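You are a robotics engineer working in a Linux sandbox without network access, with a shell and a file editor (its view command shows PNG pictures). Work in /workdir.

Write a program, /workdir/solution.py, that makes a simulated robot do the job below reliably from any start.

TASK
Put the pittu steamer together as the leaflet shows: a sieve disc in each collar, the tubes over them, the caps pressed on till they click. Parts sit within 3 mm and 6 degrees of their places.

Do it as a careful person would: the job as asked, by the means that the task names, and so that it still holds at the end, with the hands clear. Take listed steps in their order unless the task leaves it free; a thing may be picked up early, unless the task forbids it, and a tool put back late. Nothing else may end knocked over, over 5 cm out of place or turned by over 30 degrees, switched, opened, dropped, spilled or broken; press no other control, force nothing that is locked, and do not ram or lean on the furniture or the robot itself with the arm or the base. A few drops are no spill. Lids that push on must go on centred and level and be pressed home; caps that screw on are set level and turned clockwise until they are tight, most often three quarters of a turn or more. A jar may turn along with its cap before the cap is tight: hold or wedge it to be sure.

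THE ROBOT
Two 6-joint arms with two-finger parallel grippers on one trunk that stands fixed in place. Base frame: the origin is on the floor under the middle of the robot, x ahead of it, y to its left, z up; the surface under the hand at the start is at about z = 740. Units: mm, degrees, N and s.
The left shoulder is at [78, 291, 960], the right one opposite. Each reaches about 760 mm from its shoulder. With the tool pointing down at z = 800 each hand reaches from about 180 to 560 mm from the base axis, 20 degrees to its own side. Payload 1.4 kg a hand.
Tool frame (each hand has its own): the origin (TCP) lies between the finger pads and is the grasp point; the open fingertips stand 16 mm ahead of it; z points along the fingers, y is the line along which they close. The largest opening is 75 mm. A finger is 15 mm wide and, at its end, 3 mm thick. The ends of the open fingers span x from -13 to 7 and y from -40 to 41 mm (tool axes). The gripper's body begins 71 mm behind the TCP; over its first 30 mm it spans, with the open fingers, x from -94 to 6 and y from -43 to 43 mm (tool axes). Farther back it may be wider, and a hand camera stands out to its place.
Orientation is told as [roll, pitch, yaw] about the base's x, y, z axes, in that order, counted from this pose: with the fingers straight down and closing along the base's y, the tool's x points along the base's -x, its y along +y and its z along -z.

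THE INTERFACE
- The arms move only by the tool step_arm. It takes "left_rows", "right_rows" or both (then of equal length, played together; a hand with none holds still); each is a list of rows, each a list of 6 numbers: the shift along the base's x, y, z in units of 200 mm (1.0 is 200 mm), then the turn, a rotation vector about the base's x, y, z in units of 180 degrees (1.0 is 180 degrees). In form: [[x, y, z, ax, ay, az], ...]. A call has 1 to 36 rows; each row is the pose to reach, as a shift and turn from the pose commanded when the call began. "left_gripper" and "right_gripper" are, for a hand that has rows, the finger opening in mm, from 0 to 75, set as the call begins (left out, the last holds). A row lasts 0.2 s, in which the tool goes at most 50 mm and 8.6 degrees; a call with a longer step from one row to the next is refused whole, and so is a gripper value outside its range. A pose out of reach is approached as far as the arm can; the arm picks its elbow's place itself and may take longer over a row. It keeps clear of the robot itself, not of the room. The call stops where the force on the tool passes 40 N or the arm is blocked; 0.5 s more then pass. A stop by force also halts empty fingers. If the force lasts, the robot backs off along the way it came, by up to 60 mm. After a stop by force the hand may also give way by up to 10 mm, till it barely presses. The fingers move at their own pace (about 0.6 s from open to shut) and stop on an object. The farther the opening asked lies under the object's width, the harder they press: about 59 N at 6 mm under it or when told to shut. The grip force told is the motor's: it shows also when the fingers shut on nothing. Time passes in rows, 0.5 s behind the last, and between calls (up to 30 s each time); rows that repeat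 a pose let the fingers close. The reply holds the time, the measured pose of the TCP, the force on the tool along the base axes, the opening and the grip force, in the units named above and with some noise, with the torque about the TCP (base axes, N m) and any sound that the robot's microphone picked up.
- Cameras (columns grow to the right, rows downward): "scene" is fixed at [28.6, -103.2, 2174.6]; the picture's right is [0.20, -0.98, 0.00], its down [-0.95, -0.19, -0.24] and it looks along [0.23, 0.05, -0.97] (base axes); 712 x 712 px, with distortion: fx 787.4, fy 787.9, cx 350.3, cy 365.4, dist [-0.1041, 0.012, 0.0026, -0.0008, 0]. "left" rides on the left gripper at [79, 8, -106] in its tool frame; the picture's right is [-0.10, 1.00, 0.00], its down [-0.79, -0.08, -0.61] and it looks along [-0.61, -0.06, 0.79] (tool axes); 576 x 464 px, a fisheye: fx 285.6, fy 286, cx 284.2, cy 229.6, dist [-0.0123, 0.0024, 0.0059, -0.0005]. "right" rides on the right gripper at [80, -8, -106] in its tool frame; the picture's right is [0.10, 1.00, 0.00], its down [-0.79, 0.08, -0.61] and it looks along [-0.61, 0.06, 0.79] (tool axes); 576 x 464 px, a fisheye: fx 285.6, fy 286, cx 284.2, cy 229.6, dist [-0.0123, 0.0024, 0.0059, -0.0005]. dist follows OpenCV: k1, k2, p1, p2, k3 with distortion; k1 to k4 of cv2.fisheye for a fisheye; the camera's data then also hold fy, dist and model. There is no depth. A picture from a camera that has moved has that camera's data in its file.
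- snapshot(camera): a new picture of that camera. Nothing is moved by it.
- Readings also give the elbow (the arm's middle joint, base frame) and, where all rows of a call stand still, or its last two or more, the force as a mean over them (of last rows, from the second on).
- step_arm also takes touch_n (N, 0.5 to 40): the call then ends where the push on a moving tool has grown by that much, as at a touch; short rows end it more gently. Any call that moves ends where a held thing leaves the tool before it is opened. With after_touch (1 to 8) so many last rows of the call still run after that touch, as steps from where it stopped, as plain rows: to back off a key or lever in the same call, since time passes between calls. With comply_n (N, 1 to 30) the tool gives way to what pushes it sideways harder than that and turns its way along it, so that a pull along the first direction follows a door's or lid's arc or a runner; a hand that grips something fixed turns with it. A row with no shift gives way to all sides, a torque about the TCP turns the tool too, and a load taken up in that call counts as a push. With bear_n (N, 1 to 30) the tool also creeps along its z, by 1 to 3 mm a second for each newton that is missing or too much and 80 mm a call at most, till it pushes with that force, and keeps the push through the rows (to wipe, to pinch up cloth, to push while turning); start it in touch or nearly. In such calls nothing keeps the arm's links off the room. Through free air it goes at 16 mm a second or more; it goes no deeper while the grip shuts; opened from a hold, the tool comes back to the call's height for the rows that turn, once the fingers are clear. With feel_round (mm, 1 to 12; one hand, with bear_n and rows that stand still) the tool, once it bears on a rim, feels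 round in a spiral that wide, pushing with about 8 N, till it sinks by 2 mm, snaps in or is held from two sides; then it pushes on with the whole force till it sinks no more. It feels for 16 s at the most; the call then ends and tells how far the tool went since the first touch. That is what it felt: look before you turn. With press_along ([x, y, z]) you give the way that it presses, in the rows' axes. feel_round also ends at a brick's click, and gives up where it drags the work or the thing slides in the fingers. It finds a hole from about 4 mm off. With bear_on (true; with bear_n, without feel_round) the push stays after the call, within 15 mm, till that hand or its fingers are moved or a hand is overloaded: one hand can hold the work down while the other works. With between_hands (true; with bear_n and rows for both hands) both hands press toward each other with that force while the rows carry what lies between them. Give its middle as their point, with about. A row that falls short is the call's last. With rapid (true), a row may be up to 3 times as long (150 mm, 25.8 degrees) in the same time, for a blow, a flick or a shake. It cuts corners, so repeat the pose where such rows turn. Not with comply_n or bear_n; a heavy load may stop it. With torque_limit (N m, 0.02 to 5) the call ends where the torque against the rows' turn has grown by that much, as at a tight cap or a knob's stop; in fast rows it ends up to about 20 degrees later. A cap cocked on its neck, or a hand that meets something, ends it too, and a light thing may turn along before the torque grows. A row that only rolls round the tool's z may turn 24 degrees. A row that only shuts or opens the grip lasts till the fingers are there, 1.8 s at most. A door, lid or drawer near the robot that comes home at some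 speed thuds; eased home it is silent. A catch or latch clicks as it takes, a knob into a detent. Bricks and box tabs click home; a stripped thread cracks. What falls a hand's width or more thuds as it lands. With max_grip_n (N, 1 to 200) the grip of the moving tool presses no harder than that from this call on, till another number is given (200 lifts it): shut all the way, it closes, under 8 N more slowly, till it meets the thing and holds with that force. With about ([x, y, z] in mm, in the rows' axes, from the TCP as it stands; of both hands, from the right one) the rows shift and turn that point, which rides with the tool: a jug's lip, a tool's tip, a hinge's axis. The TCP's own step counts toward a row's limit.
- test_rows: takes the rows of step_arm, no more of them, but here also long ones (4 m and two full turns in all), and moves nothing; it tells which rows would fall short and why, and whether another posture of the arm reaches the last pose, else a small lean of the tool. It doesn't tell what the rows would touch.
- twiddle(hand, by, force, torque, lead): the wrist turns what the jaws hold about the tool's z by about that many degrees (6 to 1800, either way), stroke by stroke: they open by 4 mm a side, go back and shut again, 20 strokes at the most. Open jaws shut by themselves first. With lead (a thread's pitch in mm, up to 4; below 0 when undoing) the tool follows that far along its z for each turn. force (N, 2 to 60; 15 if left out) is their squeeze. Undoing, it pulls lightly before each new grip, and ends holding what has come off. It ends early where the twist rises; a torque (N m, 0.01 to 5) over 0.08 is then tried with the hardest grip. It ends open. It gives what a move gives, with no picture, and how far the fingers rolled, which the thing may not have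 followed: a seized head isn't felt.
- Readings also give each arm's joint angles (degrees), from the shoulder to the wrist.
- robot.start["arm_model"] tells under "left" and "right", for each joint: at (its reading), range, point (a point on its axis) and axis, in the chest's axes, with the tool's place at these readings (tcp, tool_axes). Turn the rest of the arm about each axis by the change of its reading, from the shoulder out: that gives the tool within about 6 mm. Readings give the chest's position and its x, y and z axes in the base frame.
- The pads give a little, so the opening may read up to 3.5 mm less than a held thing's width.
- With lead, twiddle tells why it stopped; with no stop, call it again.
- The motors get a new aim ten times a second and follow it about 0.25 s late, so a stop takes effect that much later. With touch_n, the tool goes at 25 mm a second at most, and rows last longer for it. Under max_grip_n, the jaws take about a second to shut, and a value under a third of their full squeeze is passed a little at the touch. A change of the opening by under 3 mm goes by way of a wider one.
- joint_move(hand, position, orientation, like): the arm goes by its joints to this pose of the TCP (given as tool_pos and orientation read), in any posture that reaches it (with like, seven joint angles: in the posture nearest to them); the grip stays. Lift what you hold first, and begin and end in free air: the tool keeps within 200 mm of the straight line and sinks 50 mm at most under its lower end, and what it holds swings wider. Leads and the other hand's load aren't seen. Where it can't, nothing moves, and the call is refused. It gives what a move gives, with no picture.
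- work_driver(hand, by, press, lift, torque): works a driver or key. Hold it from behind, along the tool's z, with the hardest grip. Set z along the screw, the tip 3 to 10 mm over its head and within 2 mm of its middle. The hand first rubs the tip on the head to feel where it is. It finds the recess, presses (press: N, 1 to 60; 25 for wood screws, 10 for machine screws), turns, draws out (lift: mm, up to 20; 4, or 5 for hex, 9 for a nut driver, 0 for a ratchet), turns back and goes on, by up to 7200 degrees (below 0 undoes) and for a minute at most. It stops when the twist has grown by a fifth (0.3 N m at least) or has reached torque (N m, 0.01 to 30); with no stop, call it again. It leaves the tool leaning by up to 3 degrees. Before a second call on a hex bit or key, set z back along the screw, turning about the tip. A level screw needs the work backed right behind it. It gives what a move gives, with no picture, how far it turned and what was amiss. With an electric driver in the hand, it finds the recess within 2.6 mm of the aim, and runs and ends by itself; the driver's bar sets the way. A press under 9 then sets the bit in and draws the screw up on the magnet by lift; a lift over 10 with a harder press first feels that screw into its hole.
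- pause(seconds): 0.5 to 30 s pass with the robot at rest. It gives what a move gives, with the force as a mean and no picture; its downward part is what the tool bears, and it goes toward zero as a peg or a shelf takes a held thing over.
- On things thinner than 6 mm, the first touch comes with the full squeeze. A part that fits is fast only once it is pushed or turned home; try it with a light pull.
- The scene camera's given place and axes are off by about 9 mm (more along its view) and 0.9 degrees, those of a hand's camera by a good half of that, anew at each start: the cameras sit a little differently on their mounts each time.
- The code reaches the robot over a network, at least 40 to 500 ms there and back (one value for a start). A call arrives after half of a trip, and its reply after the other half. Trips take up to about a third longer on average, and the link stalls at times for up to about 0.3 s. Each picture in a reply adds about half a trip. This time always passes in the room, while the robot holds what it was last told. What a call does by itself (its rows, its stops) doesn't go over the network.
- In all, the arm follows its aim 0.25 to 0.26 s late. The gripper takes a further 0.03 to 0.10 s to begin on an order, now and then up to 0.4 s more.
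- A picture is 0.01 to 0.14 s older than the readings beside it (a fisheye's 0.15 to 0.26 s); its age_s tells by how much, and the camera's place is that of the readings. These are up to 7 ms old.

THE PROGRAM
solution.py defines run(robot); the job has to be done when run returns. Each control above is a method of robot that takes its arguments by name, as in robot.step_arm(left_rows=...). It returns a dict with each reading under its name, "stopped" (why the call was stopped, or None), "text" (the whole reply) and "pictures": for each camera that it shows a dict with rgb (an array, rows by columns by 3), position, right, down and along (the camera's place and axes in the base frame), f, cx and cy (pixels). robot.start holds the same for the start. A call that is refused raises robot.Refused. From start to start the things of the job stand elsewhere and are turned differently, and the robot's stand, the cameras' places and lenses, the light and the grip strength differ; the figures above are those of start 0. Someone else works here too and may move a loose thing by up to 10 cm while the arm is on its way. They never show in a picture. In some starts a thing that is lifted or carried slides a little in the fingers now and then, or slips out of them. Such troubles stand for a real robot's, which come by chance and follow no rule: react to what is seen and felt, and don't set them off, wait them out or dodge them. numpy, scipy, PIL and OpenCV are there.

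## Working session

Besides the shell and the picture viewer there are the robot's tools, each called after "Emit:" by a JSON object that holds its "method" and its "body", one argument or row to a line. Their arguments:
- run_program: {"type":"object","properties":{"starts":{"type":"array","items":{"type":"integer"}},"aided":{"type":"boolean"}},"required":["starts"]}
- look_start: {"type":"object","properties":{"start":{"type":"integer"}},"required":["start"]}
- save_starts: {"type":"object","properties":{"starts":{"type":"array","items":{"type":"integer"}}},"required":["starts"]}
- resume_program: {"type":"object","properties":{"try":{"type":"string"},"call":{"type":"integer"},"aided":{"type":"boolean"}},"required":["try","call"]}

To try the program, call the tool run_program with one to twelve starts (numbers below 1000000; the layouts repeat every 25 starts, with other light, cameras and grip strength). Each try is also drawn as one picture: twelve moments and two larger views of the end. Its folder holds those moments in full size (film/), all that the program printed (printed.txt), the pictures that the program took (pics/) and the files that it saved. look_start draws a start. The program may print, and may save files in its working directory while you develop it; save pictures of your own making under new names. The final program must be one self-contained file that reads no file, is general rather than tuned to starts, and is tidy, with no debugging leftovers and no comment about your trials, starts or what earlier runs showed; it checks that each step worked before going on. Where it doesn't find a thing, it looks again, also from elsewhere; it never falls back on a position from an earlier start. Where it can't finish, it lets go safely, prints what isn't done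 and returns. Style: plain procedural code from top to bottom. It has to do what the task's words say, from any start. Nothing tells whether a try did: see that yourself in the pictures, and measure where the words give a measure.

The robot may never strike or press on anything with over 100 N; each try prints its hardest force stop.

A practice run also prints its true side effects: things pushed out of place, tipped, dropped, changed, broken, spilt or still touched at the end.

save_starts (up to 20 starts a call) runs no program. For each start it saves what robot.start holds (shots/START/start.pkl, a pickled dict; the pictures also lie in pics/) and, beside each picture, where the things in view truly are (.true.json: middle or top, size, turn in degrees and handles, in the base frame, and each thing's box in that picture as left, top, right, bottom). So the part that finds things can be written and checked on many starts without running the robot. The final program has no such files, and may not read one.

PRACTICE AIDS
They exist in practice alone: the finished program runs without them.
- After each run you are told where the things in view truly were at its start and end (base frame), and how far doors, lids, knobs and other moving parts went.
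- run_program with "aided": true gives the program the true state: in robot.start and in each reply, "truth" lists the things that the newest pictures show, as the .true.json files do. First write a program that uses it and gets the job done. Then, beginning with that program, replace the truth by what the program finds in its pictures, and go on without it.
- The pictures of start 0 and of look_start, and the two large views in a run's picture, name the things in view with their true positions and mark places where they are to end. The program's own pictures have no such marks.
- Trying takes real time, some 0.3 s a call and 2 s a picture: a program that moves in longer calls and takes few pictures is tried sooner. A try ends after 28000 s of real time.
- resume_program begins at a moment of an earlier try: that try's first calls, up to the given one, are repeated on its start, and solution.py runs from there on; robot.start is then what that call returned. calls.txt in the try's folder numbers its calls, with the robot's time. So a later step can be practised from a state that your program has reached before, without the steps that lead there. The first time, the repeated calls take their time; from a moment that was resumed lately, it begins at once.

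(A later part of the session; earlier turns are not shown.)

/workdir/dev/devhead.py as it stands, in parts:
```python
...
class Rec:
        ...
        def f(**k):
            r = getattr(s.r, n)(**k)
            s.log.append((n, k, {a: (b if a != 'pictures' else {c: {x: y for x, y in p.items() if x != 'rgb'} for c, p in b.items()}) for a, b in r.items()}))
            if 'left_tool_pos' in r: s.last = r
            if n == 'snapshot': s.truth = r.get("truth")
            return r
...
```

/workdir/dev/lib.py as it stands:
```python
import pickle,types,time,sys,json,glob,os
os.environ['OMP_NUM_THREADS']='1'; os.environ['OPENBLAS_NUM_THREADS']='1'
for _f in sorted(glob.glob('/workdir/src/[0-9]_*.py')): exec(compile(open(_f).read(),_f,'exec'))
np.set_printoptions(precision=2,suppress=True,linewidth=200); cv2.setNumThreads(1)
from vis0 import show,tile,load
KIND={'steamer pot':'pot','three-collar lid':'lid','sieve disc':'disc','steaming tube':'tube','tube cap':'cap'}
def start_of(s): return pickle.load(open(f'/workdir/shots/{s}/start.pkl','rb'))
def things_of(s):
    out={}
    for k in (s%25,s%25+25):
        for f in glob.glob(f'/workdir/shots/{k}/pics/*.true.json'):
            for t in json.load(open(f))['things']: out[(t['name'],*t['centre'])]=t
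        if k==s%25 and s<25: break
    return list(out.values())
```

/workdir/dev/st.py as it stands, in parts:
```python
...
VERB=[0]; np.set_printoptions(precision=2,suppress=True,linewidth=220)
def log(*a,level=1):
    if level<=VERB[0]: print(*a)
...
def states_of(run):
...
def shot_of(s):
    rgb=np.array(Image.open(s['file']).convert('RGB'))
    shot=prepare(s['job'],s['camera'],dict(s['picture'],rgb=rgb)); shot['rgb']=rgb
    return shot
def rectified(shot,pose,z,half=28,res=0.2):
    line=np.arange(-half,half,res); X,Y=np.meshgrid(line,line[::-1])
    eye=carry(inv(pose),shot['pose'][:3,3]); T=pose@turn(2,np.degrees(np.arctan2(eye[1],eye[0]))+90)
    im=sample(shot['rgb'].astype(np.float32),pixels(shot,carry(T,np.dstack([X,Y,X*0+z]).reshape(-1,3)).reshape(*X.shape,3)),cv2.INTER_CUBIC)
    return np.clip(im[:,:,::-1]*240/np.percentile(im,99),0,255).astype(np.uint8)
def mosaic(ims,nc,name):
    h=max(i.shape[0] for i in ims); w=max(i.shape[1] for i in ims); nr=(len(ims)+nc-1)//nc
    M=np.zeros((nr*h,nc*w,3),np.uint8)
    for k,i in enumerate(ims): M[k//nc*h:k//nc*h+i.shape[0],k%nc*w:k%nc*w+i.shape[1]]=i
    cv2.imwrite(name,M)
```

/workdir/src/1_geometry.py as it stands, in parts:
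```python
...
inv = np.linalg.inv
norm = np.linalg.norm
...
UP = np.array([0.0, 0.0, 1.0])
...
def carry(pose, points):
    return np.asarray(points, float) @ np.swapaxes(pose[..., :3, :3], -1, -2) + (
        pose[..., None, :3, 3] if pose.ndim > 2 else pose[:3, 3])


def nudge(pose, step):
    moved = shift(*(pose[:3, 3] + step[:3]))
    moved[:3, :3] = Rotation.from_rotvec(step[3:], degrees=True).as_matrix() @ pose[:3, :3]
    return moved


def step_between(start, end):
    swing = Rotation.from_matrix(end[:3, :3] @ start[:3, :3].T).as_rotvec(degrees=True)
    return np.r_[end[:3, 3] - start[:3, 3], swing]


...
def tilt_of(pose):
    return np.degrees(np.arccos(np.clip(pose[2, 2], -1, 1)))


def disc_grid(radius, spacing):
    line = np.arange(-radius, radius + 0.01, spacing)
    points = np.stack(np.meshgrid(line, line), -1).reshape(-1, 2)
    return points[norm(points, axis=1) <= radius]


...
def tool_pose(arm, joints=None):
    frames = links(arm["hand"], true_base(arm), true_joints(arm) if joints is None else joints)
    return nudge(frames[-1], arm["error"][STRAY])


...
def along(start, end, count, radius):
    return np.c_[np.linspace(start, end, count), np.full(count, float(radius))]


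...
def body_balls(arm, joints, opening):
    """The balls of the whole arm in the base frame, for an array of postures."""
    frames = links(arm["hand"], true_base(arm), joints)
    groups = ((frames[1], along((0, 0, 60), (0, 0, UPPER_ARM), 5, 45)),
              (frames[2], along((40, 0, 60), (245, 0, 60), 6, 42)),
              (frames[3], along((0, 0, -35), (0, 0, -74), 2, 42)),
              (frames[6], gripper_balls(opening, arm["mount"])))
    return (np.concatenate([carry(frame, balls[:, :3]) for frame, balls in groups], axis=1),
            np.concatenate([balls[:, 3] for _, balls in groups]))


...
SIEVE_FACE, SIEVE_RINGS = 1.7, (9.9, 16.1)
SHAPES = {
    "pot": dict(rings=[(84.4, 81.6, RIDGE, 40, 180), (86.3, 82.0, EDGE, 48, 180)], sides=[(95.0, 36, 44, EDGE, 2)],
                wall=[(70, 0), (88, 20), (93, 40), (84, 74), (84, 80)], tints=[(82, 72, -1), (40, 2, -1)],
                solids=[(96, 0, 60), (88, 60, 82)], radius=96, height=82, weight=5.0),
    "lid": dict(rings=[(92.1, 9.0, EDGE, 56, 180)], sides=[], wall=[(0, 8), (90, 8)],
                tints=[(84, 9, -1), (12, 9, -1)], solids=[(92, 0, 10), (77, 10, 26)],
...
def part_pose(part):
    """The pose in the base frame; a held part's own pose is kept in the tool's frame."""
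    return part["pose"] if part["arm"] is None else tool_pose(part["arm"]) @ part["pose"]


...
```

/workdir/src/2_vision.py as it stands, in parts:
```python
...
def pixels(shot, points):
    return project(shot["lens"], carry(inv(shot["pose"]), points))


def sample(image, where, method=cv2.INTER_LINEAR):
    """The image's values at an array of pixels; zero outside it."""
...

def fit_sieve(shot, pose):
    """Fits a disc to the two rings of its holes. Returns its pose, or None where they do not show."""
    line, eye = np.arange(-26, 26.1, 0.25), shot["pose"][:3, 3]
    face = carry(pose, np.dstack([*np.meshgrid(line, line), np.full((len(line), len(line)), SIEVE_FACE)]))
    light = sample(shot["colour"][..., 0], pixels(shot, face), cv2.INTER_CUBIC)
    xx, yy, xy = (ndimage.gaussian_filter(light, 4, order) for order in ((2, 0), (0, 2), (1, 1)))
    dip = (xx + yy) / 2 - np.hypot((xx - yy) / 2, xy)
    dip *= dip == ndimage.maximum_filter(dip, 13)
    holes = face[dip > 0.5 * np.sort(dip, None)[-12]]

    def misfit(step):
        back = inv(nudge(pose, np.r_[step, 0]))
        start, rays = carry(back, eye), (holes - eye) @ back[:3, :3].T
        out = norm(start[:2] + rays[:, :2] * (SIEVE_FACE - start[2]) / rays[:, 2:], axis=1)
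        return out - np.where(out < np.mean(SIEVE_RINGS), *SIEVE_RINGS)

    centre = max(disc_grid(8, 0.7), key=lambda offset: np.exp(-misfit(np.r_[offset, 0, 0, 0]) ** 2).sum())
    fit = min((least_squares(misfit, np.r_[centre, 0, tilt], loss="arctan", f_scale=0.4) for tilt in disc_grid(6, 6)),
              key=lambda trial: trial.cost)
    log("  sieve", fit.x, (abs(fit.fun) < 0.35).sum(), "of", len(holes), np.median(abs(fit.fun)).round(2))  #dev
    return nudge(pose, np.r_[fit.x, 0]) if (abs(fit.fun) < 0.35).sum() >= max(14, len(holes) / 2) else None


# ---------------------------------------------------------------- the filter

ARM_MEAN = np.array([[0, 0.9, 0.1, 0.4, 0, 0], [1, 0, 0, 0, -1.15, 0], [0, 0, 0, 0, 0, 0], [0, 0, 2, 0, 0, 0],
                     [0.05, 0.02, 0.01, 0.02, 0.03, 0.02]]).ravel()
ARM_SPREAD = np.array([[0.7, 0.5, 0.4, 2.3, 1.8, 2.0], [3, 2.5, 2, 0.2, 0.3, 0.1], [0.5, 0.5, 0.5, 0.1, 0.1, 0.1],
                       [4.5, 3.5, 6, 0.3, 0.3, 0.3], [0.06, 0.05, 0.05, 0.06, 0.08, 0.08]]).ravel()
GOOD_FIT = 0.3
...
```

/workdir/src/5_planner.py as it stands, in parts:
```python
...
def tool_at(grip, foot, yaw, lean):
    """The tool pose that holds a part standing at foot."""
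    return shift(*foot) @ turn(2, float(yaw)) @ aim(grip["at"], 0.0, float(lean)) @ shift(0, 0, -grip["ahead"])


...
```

View /workdir/view/a.png

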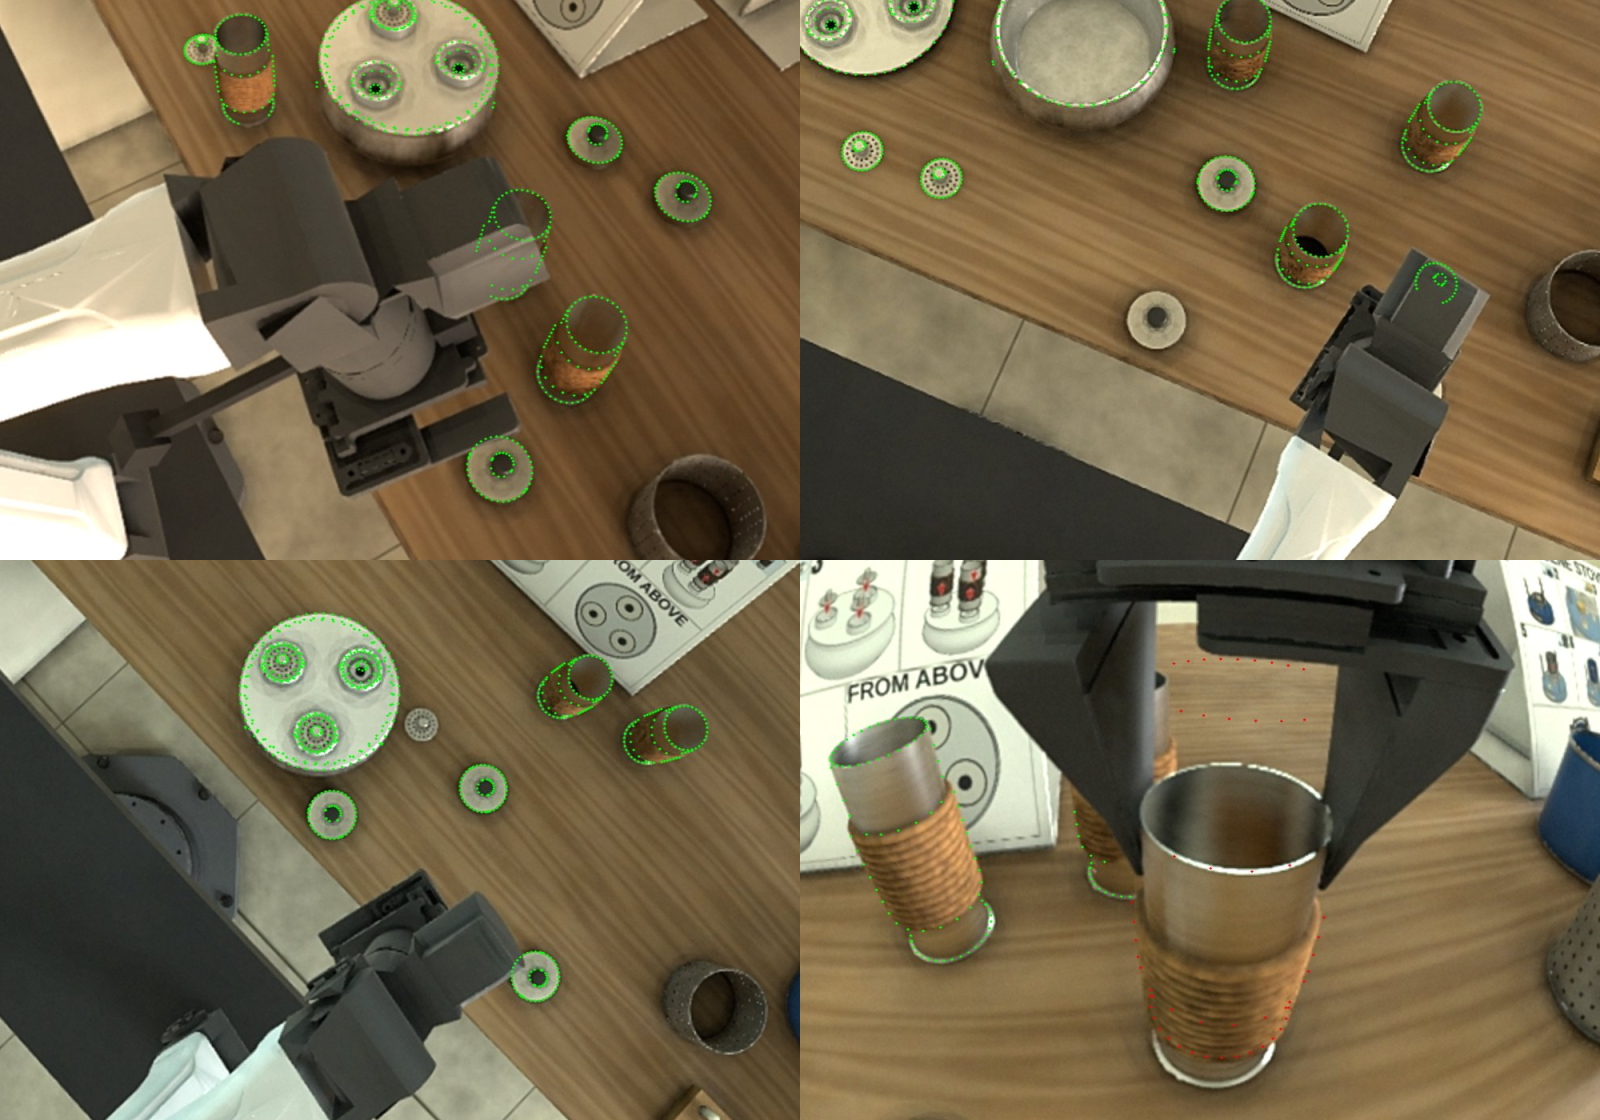

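```bash
cd /workdir && python - <<'EOF'
p='src/1_geometry.py'; s=open(p).read()
s=s.replace('''              (frames[3], along((0, 0, -35), (0, 0, -74), 2, 42)),
''','''              (frames[3], np.vstack([along((0, 0, 0), (0, 0, -74), 3, 42), along((35, 0, -68), (70, 0, -68), 2, 40)])),
''')
open(p,'w').write(s)
EOF
cat > dev/s3.py <<'EOF'
from st import *
ims=[]
for run,i in (('014_start11',117),('014_start10',40),('014_start19',188),('014_start2',64),('014_start16',21),('014_start7',21)):
    s=next(s for s in states_of(run) if s['i']>=i and s['camera']=='scene'); job=s['job']
    shot=shot_of(s); im=np.clip(shot['rgb'][:,:,::-1]*(100/np.median(shot['rgb'])),0,255).astype(np.uint8).copy()
    cs,_=cv2.findContours((shot['mask']<0.5).astype(np.uint8),cv2.RETR_LIST,cv2.CHAIN_APPROX_NONE); cv2.drawContours(im,cs,-1,(0,255,255),1)
    ims.append(cv2.resize(im[150:],None,fx=0.75,fy=0.75,interpolation=cv2.INTER_AREA))
mosaic(ims,3,'/workdir/view/a.png')
EOF
cd dev && python s3.py
```

```text
(no output)
```

View /workdir/view/a.png

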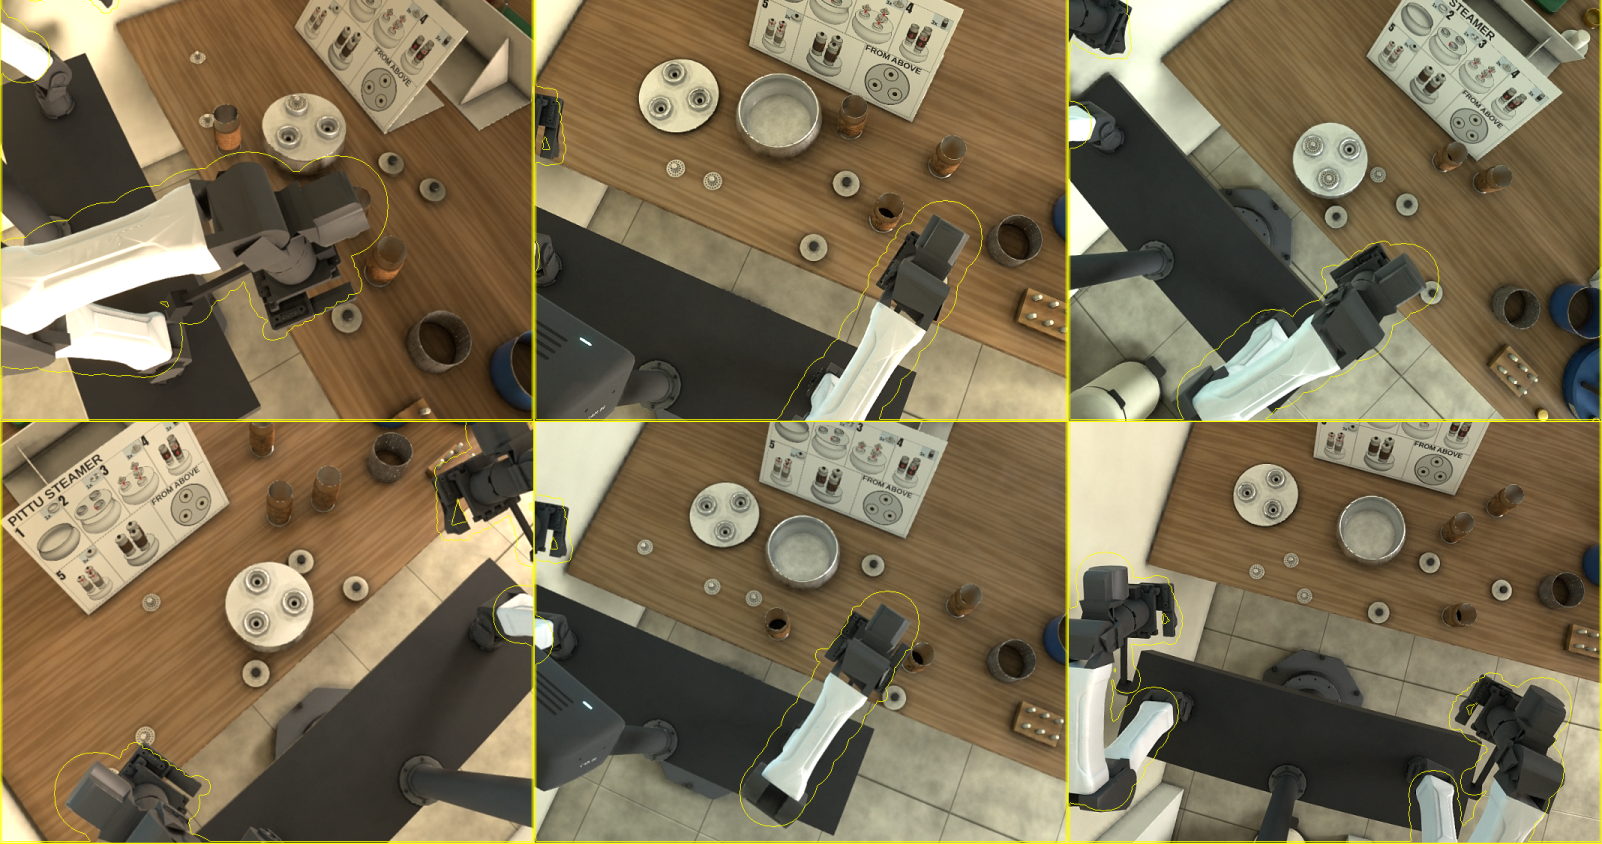

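```bash
cd /workdir/dev && cat > s4.py <<'EOF'
from st import *
runs=sorted(os.path.basename(d) for d in glob.glob('/workdir/runs/01[3-9]_*')) if len(sys.argv)<2 else sorted(os.path.basename(d) for d in glob.glob(f'/workdir/runs/{sys.argv[1]}_*'))
for run in runs:
    seqs={}
    for s in states_of(run):
        job=s['job']
        for arm in job['arms'].values():
            p=arm['held']
            if p is None or not s['truth']: continue
            T=[t for t in s['truth'] if KIND.get(t['name'])==p['kind']]
            if not T: continue
            pl=arm['plan']; nominal=tool_pose(arm)@inv(tool_at(pl['grip'],(0,0,0),0,pl['lean']))
            m=carry(nominal,UP*SHAPES[p['kind']]['height']/2); t=min(T,key=lambda t:norm(m-t['centre']))
            if norm(m-t['centre'])>70: continue
            seqs.setdefault((p['kind'],p['slot'],p['moves'],len(p['failed']),pl['lean']),[]).append((s['i'],int(round(t['centre'][2]-m[2])),t['tilt']))
    for k,v in seqs.items():
        z=[a[1] for a in v]; t=[a[2] for a in v]
        if max(map(abs,z))>=5 or max(t)>=5: print(run,k[0],'lean',k[4],v[:7])
EOF
python s4.py
```

```text
013_start12 disc lean 26 [(78, -2, 1), (80, -2, 4), (82, -2, 5)]
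013_start12 disc lean 26 [(128, -6, 1), (130, -7, 8), (132, -6, 7), (137, -6, 6), (141, -6, 6)]
013_start12 disc lean 26 [(219, 1, 8), (221, 2, 3), (223, 2, 3)]
013_start12 disc lean 10 [(277, -6, 1), (279, -6, 5), (281, -5, 6), (286, -5, 4), (291, -6, 4), (297, -6, 3)]
013_start14 pot lean 39 [(48, 6, 4), (50, 8, 1)]
013_start22 pot lean 26 [(47, 6, 4), (49, 7, 1)]
013_start22 disc lean 26 [(166, -3, 4), (168, -3, 6), (170, -3, 6), (178, -3, 6)]
013_start22 disc lean 26 [(195, -4, 0), (197, -4, 3), (199, -5, 3)]
013_start22 disc lean 18 [(277, -3, 4), (279, -3, 5), (281, -4, 3)]
013_start4 pot lean 26 [(48, 5, 4), (50, 7, 2)]
013_start4 disc lean 18 [(162, -2, 3), (164, -2, 5), (166, -2, 4)]
013_start4 disc lean 10 [(208, -5, 0), (210, -5, 2), (212, -3, 2)]
013_start4 disc lean 18 [(299, -3, 4), (301, -3, 7), (303, -3, 7)]
013_start4 cap lean 52 [(494, 0, 0), (495, -1, 0), (498, 0, 1), (499, -1, 1), (501, -1, 1), (502, 0, 1), (508, 0, 14)]
013_start6 disc lean 26 [(102, -2, 2), (104, -3, 5), (106, -3, 6)]
013_start6 disc lean 18 [(152, 1, 2), (154, 0, 6), (156, 0, 6)]
013_start6 disc lean 18 [(302, -1, 6), (304, -1, 6), (306, -1, 7), (311, 0, 6)]
013_start6 disc lean 26 [(331, -1, 2), (333, -1, 6), (335, -1, 6)]
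013_start6 disc lean 10 [(377, -5, 1), (379, -4, 4), (381, -4, 3)]
014_start16 disc lean 26 [(168, -1, 8), (170, -1, 4), (172, 0, 4)]
014_start16 tube lean 26 [(238, -1, 1), (241, -1, 1), (243, -5, 1)]
014_start18 pot lean 33 [(86, 5, 4), (88, 5, 1)]
014_start18 tube lean 68 [(250, -2, 1), (253, -16, 2), (255, -17, 1), (272, -16, 4), (289, -17, 1), (306, -17, 0)]
014_start18 cap lean 33 [(387, -1, 0), (389, -5, 2), (391, -6, 3)]
014_start19 disc lean 18 [(127, -4, 1), (129, -5, 0), (131, -4, 1)]
014_start19 tube lean 18 [(185, -41, 1)]
014_start2 pot lean 26 [(29, 4, 3), (31, 5, 0)]
014_start7 pot lean 33 [(29, 4, 3), (31, 5, 1)]
```

```bash
cd /workdir && sed -n '/^\[24[0-9] .*PLAN/,/PLAN/p' runs/014_start18/dev.txt | grep -v -E "glide|route" | cut -c1-150 | awk '!/line/ || (++n<18)' | head -60; sed -n '/^\[13[0-9] .*PLAN/,/FAILED/p' runs/014_start16/dev.txt | grep -v -E "glide|route" | cut -c1-150
```

```text
[242 591] PLAN tube [ 759. -385.] -> [414. -53. 824.] right lean 68 yaws -7 35 cost 32 17
[244 600]   look r tube q0.66 s4 (-3 -6 0 t0)
[246 606]   look r tube q0.60 s4 (-3 -6 1 t0)
[246 606]   settle 0 [ 1.77 -0.36  3.68] 0.53
[247 609]   settle 1 [-0.73  0.46 -1.58] 0.31
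[248 610]   gripped 53.0 [ 0.72 -0.76  1.8  -0.1  -0.21 -0.29]
[250 613]   look r tube* q0.67 s1 t1.3 (-3 -6 0 t1)
[253 627]   look r tube ? | lid ?
[255 630]   look r tube ? | lid ?
[255 630]   line 0 [ 1.13 -2.04] gap 16.5 tilt 1.11 1.07
[256 633]   line 1 [-3.09 -4.76] gap 15.8 tilt 0.62 0.32
[257 634]   line 2 [-3.04 -4.72] gap 15.8 tilt 0.62 0.31
[258 636]   line 3 [-2.9  -4.58] gap 15.9 tilt 0.7 0.33
[259 638]   line 4 [-2.79 -4.54] gap 15.8 tilt 0.66 0.29
[260 640]   line 5 [-3.59 -3.78] gap 15.7 tilt 0.67 0.36
[261 642]   line 6 [-3.55 -3.73] gap 15.6 tilt 0.66 0.33
[262 644]   line 7 [-3.42 -3.76] gap 15.6 tilt 0.63 0.3
[263 645]   line 8 [-3.54 -3.48] gap 15.6 tilt 0.6 0.3
[264 647]   line 9 [-3.66 -3.28] gap 15.7 tilt 0.68 0.24
[265 649]   line 10 [-3.44 -3.  ] gap 15.5 tilt 0.57 0.29
[266 651]   line 11 [-3.38 -2.93] gap 15.4 tilt 0.56 0.25
[267 652]   line 12 [-3.49 -2.72] gap 15.4 tilt 0.55 0.27
[268 654]   line 13 [-3.25 -2.15] gap 15.4 tilt 0.52 0.23
[270 660]   tapped [0. 0.] [15.78 10.98 28.02]
[272 662]   look r tube ? | lid ?
[272 662]   line 0 [-13.25  -9.59] gap 13.8 tilt 2.41 0.48
[273 665]   line 1 [-5.   -2.77] gap 0.3 tilt 0.59 0.39
[274 667]   line 2 [5.08 3.86] gap 1.4 tilt 0.95 0.21
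[287 692]   tapped [0. 0.] [ 0.89  0.44 15.5 ]
[289 694]   look r tube ? | lid ?
[304 723]   tapped [1.2 0. ] [ 3.89  2.11 15.32]
[306 726]   look r tube* q0.35 s122 t0.1 (-3 -5 13 t0) | lid ?
[321 755]   tapped [-0.97  0.71] [ 0.91 -0.14 12.02]
[323 760]   pushed 5 [12.18  7.2  11.13] False
[324 762]   pushed 9 [11.64  6.11  9.35] False
[328 769]   look r lid ?
[328 769]   sits [ 1.66  1.35  0.43  0.82 -0.98  0.01]
[331 779]   look s 
[331 779] PLAN cap [487. 370.] -> [429.  36. 939.] left lean 26 yaws 9 -36 cost 9 2
[136 347] PLAN disc [373. 271.] -> [375. -42. 835.] left lean 18 yaws -5 -47 cost 7 1
[138 353]   look l disc q0.80 s2 (1 -2 -0 t0)
[140 357]   look l disc q0.76 s1 (1 -2 -0 t0)
[140 357]   settle 0 [-0.83  1.32  0.04] 0.34
[141 359]   settle 1 [-0.61  0.67 -0.25] 0.37
[142 361]   gripped 10.4 [ 0.98 -0.7   0.25  0.18  0.19 -0.27]
[144 364]   look l disc* q0.86 s0 t0.1 (0 -1 -0 t0)
[146 372]   look l disc* q0.68 s3 t0.3 (1 -2 -0 t0) | lid q0.82 s4 (-1 -2 0 t0)
[148 374]   look l disc* q0.66 s129 t0.7 (-3 -1 -3 t1) | lid q0.87 s14 (-1 -2 0 t0)
[148 374]   line 0 [ 4.14 -5.85] gap 5.0 tilt 1.37 0.42
[149 377]   line 1 [ 1.   -0.67] gap 5.6 tilt 0.35 0.32
[150 379]   line 2 [0.61 0.15] gap 5.8 tilt 0.36 0.26
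[151 380]   line 3 [ 0.41 -0.04] gap 5.8 tilt 0.25 0.23
[152 383]   tapped [0. 0.] [-1.    0.59  2.59]
[154 387]   pushed 5 [-0.27  1.45  2.38] False
[158 393]   look l lid q0.83 s2 (-1 -2 0 t0)
[158 393]   sieve [ 3.06 -1.3   3.22 -3.47 -7.9 ] 25 of 25 0.09
[158 393]   sits [ 3.06 -1.3   3.22 -3.47 -7.9  -0.  ]
[158 393] FAILED disc
```

```bash
cd /workdir && cp -r src src_v2 && python - <<'EOF'
p='src/2_vision.py'; s=open(p).read()
old=s[s.index("def fit_sieve"):s.index("# ---------------------------------------------------------------- the filter")]
new='''def fit_sieve(shot, pose):
    """Fits a disc to the two rings of its holes. Returns its pose and the information on it, or None."""
    line, eye = np.arange(-26, 26.1, 0.25), shot["pose"][:3, 3]
    face = carry(pose, np.dstack([*np.meshgrid(line, line), np.full((len(line), len(line)), SIEVE_FACE)]))
    light = sample(shot["colour"][..., 0], pixels(shot, face), cv2.INTER_CUBIC)
    xx, yy, xy = (ndimage.gaussian_filter(light, 4, order) for order in ((2, 0), (0, 2), (1, 1)))
    dip = ((xx + yy) / 2 - np.hypot((xx - yy) / 2, xy)) * (sample(shot["mask"], pixels(shot, face)) > 0.99)
    dip *= dip == ndimage.maximum_filter(dip, 13)
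    holes = face[dip > max(0.5 * np.sort(dip, None)[-8], 0)]
    if len(holes) < 11:
        return None

    def misfit(step):
        back = inv(nudge(pose, np.r_[step, 0]))
        start, rays = carry(back, eye), (holes - eye) @ back[:3, :3].T
        out = norm(start[:2] + rays[:, :2] * (SIEVE_FACE - start[2]) / rays[:, 2:], axis=1)
        return np.r_[out - np.where(out < np.mean(SIEVE_RINGS), *SIEVE_RINGS), step[2:] / 40]

    centre = max(disc_grid(8, 0.7), key=lambda offset: np.exp(-misfit(np.r_[offset, 0, 0, 0]) ** 2).sum())
    fit = min((least_squares(misfit, np.r_[centre, 0, tilt], loss="arctan", f_scale=0.4) for tilt in disc_grid(6, 6)),
              key=lambda trial: trial.cost)
    count = (abs(fit.fun[:-3]) < 0.35).sum()
    log("  sieve", fit.x, count, "of", len(holes), level=2)  #dev
    if count < max(11, 0.55 * len(holes)):
        return None
    return nudge(pose, np.r_[fit.x, 0]), np.pad(fit.jac.T @ fit.jac / 0.12**2, (0, 1))


'''
s=s.replace(old,new); open(p,'w').write(s)
EOF
cat > dev/s5.py <<'EOF'
from st import *
rows=[]; ims=[]
for run in ('014_start16','014_start19','014_start7','013_start12','013_start6'):
    for s in states_of(run):
        job=s['job']
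        if not s['first'] or s['first'][0]['kind']!='disc': continue
        part=s['first'][0]; shot=shot_of(s); pose=part_pose(part)
        T=[t for t in s['truth'] if KIND.get(t['name'])=='disc']
        VERB[0]=0; f=fit_sieve(shot,pose)
        t=min(T,key=lambda t:norm(pose[:3,3]-t['centre'])) if T else None
        d=norm(pose[:3,3]-shot['pose'][:3,3])
        if f is None: print(run,s['i'],'held' if part['arm'] else 'free',round(d),'none'); 
        else: print(run,s['i'],'held' if part['arm'] else 'free',round(d),step_between(pose,f[0])[:5],'tilt %.1f'%tilt_of(f[0]),t and (t['tilt'],(carry(f[0],UP*11)-t['centre']).round(1)),np.sqrt(np.diag(inv(f[1][:5,:5])*3)))
        if part['arm'] and len(ims)<10 and s['i']%2: ims.append(rectified(shot,pose,1.7))
        if s['i']>200: break
mosaic(ims,5,'/workdir/view/a.png')
EOF
cd dev && python s5.py | head -75
```

```text
014_start16 24 free 192 [ 0.31  1.59 -0.18 -0.03  0.15] tilt 0.2 (0, array([-0.4, -0.5, -0.2])) [0.37 0.56 0.72 0.69 0.58]
014_start16 26 free 153 [0.63 0.82 1.13 0.11 0.41] tilt 0.4 (0, array([ 0.1, -1.4,  1.1])) [0.5  0.79 0.81 0.65 0.55]
014_start16 30 held 152 [-0.08 -0.14  0.09  0.58  0.69] tilt 1.6 (1, array([ 0.2, -2.9,  0.3])) [0.37 0.57 0.59 1.07 0.83]
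014_start16 32 held 152 [-0.18  0.11  0.01  0.52  0.87] tilt 1.0 (0, array([ 2.1, -3.2,  0.8])) [0.67 0.13 0.59 0.69 1.13]
014_start16 39 free 192 [-0.41 -0.56  0.91 -0.16  0.61] tilt 0.6 (0, array([ 2. , -0.1,  0.9])) [0.66 0.12 0.73 0.56 0.68]
014_start16 85 free 190 [ 0.21 -0.02 -0.42  0.03  0.42] tilt 0.4 (0, array([ 2. , -1.5, -0.4])) [0.76 0.13 0.65 0.42 0.54]
014_start16 87 free 150 [0.11 0.49 0.32 0.31 0.09] tilt 0.3 (0, array([ 1.7, -1. ,  0.3])) [0.7  0.13 0.48 0.37 0.44]
014_start16 90 held 150 [ 0.29 -0.12  0.33 -0.18  0.1 ] tilt 0.3 (0, array([ 0.9, -1.9, -0.1])) [0.65 0.12 0.43 0.39 0.6 ]
014_start16 92 held 150 [ 0.25 -0.14  0.18 -0.43 -0.11] tilt 0.5 (0, array([-0.1, -2.6,  0.3])) [0.48 0.49 0.43 0.53 0.51]
014_start16 94 held 150 [-0.25  0.26  0.71  0.62  0.54] tilt 0.7 (0, array([-0.4, -2.6,  0.2])) [0.47 0.49 0.44 0.51 0.5 ]
014_start16 107 free 190 [-0.32  0.75 -1.43  0.44  0.36] tilt 0.6 (0, array([-0.7, -0.7, -1.4])) [0.61 0.64 0.6  0.53 0.38]
014_start16 109 free 146 [-0.77  0.86  0.19  0.4   0.02] tilt 0.4 (0, array([-1.3, -0.6,  0.2])) [0.5  0.54 0.39 0.34 0.38]
014_start16 113 held 148 [-1.01  1.01  1.22  0.63  0.53] tilt 1.1 (0, array([-1.4, -0.8,  1.1])) [0.48 0.53 0.36 0.41 0.36]
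014_start16 116 held 148 [-0.47  0.88  0.6   0.65  0.26] tilt 0.8 (0, array([-1. , -1.8,  1.6])) [0.44 0.61 0.37 0.42 0.34]
014_start16 118 held 148 [0.05 0.29 0.51 0.95 0.52] tilt 1.2 (1, array([-0.1, -2.2,  1.1])) [0.43 0.59 0.37 0.44 0.36]
014_start16 138 free 192 [ 0.28  1.25 -0.41  0.1   0.1 ] tilt 0.1 (0, array([ 1.1, -0.8, -0.4])) [0.69 0.17 0.77 0.56 0.73]
014_start16 140 free 152 [-1.1   0.93  0.65  0.34  0.43] tilt 0.5 (0, array([-0.2, -1.1,  0.6])) [0.8  0.21 0.73 0.49 0.68]
014_start16 144 held 152 [-0.77  0.05  0.88 -0.03  0.58] tilt 0.5 (0, array([ 0. , -1.3,  1.1])) [0.6  0.16 0.52 0.56 0.8 ]
014_start16 146 held 151 [-0.28  0.33  0.8  -0.28  0.59] tilt 0.8 (0, array([ 1. , -0.6,  1.1])) [0.36 0.53 0.53 0.75 0.64]
014_start16 148 held 152 [-0.58  0.54  1.27  0.    0.66] tilt 1.1 (1, array([-1.7, -3.5,  0.5])) [0.34 0.5  0.52 0.77 0.62]
014_start16 163 free 191 [-0.58 -0.42  0.17 -0.57 -0.01] tilt 8.9 (9, array([-1.1, -2.7,  0.3])) [0.44 0.63 0.65 0.69 0.62]
014_start16 165 free 151 [ 0.84 -0.02  0.46  0.02 -0.08] tilt 8.9 (9, array([ 0. , -1.9,  0.1])) [0.43 0.61 0.49 0.58 0.49]
014_start16 168 held 151 [ 0.03 -0.08  0.92 -2.16  3.25] tilt 7.3 (8, array([ 0.3, -1.1, -0. ])) [0.39 0.55 0.43 0.74 0.64]
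014_start16 170 held 151 [-0.3   0.03  0.68 -1.8   3.13] tilt 3.6 (4, array([-0.3, -3.1,  0.2])) [0.34 0.54 0.53 0.74 0.63]
014_start16 172 held 151 [-0.32  0.16  0.95 -1.16  3.1 ] tilt 3.9 (4, array([-0.4, -2.9, -0.1])) [0.34 0.54 0.55 0.76 0.62]
014_start19 23 free 186 [-1.15  1.66  0.64 -0.13 -0.39] tilt 0.4 (0, array([-1.9, -2.6,  0.6])) [0.58 0.39 0.62 0.46 0.5 ]
014_start19 25 free 145 [ 0.06 -0.79 -0.02  0.07 -0.06] tilt 0.1 (0, array([-0.8, -4.7, -0. ])) [0.59 0.38 0.5  0.4  0.43]
014_start19 30 held 145 [ 0.56  0.55  0.16 -0.94 -0.06] tilt 1.6 (1, array([-0.6, -2.6,  0.9])) [0.54 0.35 0.45 0.57 0.68]
014_start19 32 held 145 [-0.12  0.11  0.34 -0.64  1.05] tilt 1.0 (1, array([-3.2, -4.2,  0.1])) [0.62 0.22 0.45 0.5  0.74]
014_start19 39 free 186 [ 0.77 -0.22  0.    0.07  0.22] tilt 0.2 (0, array([-1.8, -3.5,  0. ])) [0.74 0.28 0.72 0.64 0.69]
014_start19 99 free 186 [-0.16  0.26 -0.14 -0.19  0.01] tilt 0.2 (0, array([-2. , -4.6, -0.1])) [0.68 0.23 0.65 0.53 0.68]
014_start19 101 free 145 [-0.34 -0.14 -0.24 -0.28  0.05] tilt 0.3 (0, array([-2.2, -4.9, -0.2])) [1.22 0.57 1.07 0.92 0.63]
014_start19 104 held 145 [-0.21  0.09  0.22  0.5   0.08] tilt 0.8 (0, array([-1.9, -5.2, -0.1])) [0.63 0.23 0.5  0.57 0.98]
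014_start19 106 held 145 [-0.19  0.04  0.25  0.12 -0.06] tilt 0.2 (1, array([ 0.9, -5. , -0.7])) [0.59 0.26 0.43 0.53 0.75]
014_start19 108 held 145 [ 0.06  0.14  0.12  0.38 -0.1 ] tilt 0.4 (0, array([ 0.6, -4.4,  0.8])) [0.62 0.27 0.45 0.55 0.78]
014_start19 121 free 192 [ 0.63  0.74 -0.96  0.13  0.23] tilt 0.3 (0, array([ 1.8, -2.9, -1. ])) [0.61 0.28 0.71 0.51 0.59]
014_start19 123 free 152 [ 0.46  0.14 -0.66  0.52  0.18] tilt 0.6 (0, array([ 1.6, -3.4, -0.7])) [0.82 0.38 0.74 0.44 0.56]
014_start19 127 held 150 [-0.72  0.27 -3.47  1.01  1.22] tilt 1.6 (1, array([ 0.9, -4. ,  0.6])) [0.58 0.27 0.52 0.55 0.63]
014_start19 129 held 152 [ 0.62 -0.67 -0.54  0.23 -0.45] tilt 0.4 (0, array([ 0.7, -3.1,  0.5])) [0.41 0.51 0.51 0.71 0.54]
014_start19 131 held 153 [ 0.25 -0.44 -0.16  0.29 -0.14] tilt 0.9 (1, array([-0.7, -5.9,  0. ])) [0.39 0.49 0.5  0.7  0.52]
014_start19 145 free 186 [ 0.7  -0.79 -1.58  0.06  0.15] tilt 0.2 (0, array([ 0.6, -4.8, -1.6])) [0.47 0.96 0.55 0.47 0.35]
014_start19 147 free 147 [-0.4  -2.2  -0.38 -0.47  0.06] tilt 0.5 (0, array([-0.5, -6.1, -0.4])) [0.51 1.22 0.46 0.49 0.27]
014_start19 150 held 147 [ 0.3  -0.71  0.02  0.41 -0.22] tilt 0.6 (0, array([-0.4, -4.9,  0.1])) [0.38 0.83 0.32 0.27 0.24]
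014_start19 153 held 147 [-0.17  0.13  1.    1.53  1.13] tilt 1.9 (2, array([-1.3, -3.7,  1.3])) [0.47 0.82 0.37 0.28 0.27]
014_start19 155 held 148 [ 0.31 -0.5   0.45  2.35  1.02] tilt 2.9 (3, array([-1.4, -3.9,  0.5])) [0.49 0.85 0.41 0.29 0.24]
014_start19 159 held 148 [-0.46  1.1   1.13  3.02  1.1 ] tilt 2.8 (2, array([-1.6, -2.5,  0.6])) [0.56 0.98 0.45 0.34 0.25]
014_start19 162 held 148 [ 0.16 -0.09  0.53  2.75  1.13] tilt 2.2 (2, array([-1. , -3.5, -0. ])) [0.68 1.12 0.52 0.36 0.27]
014_start19 166 held 148 [-0.22  0.65  0.86  2.99  1.12] tilt 2.5 (2, array([-1.4, -2.5,  0.6])) [0.65 1.12 0.51 0.42 0.28]
014_start7 72 free 185 [-3.08  1.22 -0.04  0.01  0.94] tilt 0.9 (0, array([-1.8, -2.2, -0. ])) [0.68 0.27 0.64 0.5  0.62]
014_start7 74 free 146 [-2.28  0.93  0.39  0.45  1.  ] tilt 1.1 (0, array([-0.1, -2.6,  0.4])) [0.9  0.38 0.66 0.36 0.52]
014_start7 82 held 144 [-0.21  0.    0.27  0.56  0.17] tilt 1.2 (1, array([ 2.2, -3. ,  0.1])) [0.65 0.27 0.45 0.53 0.74]
014_start7 84 held 144 [-0.36  0.26  0.45  0.23  0.37] tilt 1.0 (1, array([ 3.5, -3.8,  1. ])) [0.66 0.41 0.49 0.68 0.88]
014_start7 86 held 144 [-0.26  0.32  0.55  0.84  1.2 ] tilt 1.4 (1, array([ 2. , -2.4,  0.6])) [0.67 0.42 0.5  0.68 0.89]
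014_start7 100 free 183 [-2.6   0.83  0.91  0.17  1.14] tilt 1.2 (0, array([-0.1, -1.9,  0.9])) [0.75 0.17 0.55 0.34 0.38]
014_start7 102 free 141 [-0.54  0.12 -0.08 -0.1   0.11] tilt 0.1 (0, array([ 2.1, -2.7, -0.1])) [0.76 0.2  0.41 0.36 0.47]
014_start7 105 held 141 [-0.87  0.06  0.78  0.08  0.64] tilt 1.1 (0, array([ 2.2, -3.1,  0.8])) [0.69 0.18 0.39 0.41 0.56]
014_start7 107 held 141 [-0.81  0.8   0.84  0.11  0.48] tilt 0.7 (0, array([ 1.9, -4. ,  1.1])) [0.54 0.44 0.35 0.32 0.36]
014_start7 109 held 141 [-0.56  0.65  0.65  0.04  0.5 ] tilt 0.7 (0, array([ 2.4, -1.5,  0.8])) [0.54 0.44 0.36 0.35 0.37]
014_start7 125 free 180 [-0.06 -0.26 -0.31 -0.02  0.34] tilt 0.3 (0, array([ 2.4, -3.9, -0.3])) [1.03 0.71 0.73 0.82 0.5 ]
014_start7 127 free 138 [-1.11 -0.45 -0.35 -0.51  0.28] tilt 0.6 (0, array([ 1.2, -4. , -0.3])) [0.8  0.55 0.44 0.62 0.37]
014_start7 131 held 140 [-0.98  0.59  0.68  0.67  0.64] tilt 1.5 (1, array([ 1.7, -3.3,  0.3])) [0.61 0.42 0.31 0.3  0.31]
014_start7 133 held 139 [-0.39  0.42  0.9   1.68  2.56] tilt 3.4 (3, array([ 2.5, -2.7,  1.2])) [0.58 0.48 0.36 0.52 0.3 ]
014_start7 135 held 139 [-0.63  0.39  0.48  0.94  2.52] tilt 2.6 (2, array([ 1.1, -4.6,  0.9])) [0.59 0.48 0.34 0.29 0.31]
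013_start12 52 free 182 [ 0.77  0.97  0.22 -0.3  -0.32] tilt 0.4 (0, array([-0.4,  1.4,  0.2])) [0.37 0.53 0.72 0.68 0.66]
013_start12 54 free 142 [-0.34 -0.13  0.36 -0.37  0.71] tilt 0.8 (0, array([-1.3,  0.6,  0.4])) [0.39 0.57 0.63 0.6  0.55]
013_start12 57 held 142 [ 0.34  0.5  -0.66 -0.69  0.38] tilt 1.1 (0, array([-1. ,  1.7, -0.7])) [0.33 0.48 0.51 0.94 0.68]
013_start12 59 held 142 [ 0.18  0.04  0.11 -0.74  0.98] tilt 1.4 (1, array([-0.2,  1.6,  1.7])) [0.52 0.3  0.52 0.77 0.85]
013_start12 61 held 143 [-0.25 -0.15  0.64  0.39 -0.02] tilt 0.3 (0, array([-0.6,  0.9,  0.8])) [0.54 0.32 0.54 0.82 0.92]
013_start12 73 free 181 [ 0.38 -0.67 -1.3  -1.78  5.18] tilt 0.4 (0, array([0.5, 0.7, 0.8])) [0.63 0.34 0.64 0.46 0.58]
013_start12 75 free 140 [-1.05  1.25 -1.67 -2.33  6.98] tilt 0.0 (0, array([-0.7,  2.6,  1. ])) [0.64 0.36 0.49 0.38 0.46]
013_start12 78 held 140 [-0.77 -0.47 -1.25 -1.98  7.13] tilt 1.0 (1, array([-0.5,  1.4,  0.1])) [0.64 0.37 0.48 0.44 0.62]
013_start12 80 held 142 [-1.62 -0.95 -0.16 -1.61  5.72] tilt 4.6 (4, array([-0.3,  0.8,  0.4])) [0.53 0.31 0.46 0.42 0.6 ]
013_start12 82 held 142 [-1.88 -1.16  0.58 -1.16  4.44] tilt 4.8 (5, array([-0.6,  0.9,  0.4])) [0.6  0.36 0.52 0.43 0.62]
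013_start12 95 free 182 [-0.03  2.13 -0.05 -0.01 -0.2 ] tilt 0.2 (0, array([-0.5,  3.5, -0.1])) [0.28 0.64 0.78 0.75 0.65]
013_start12 97 free 143 [ 0.47 -0.    0.46 -0.36  0.48] tilt 0.6 (0, array([0.1, 1.7, 0.5])) [0.29 0.7  0.69 0.64 0.52]
```

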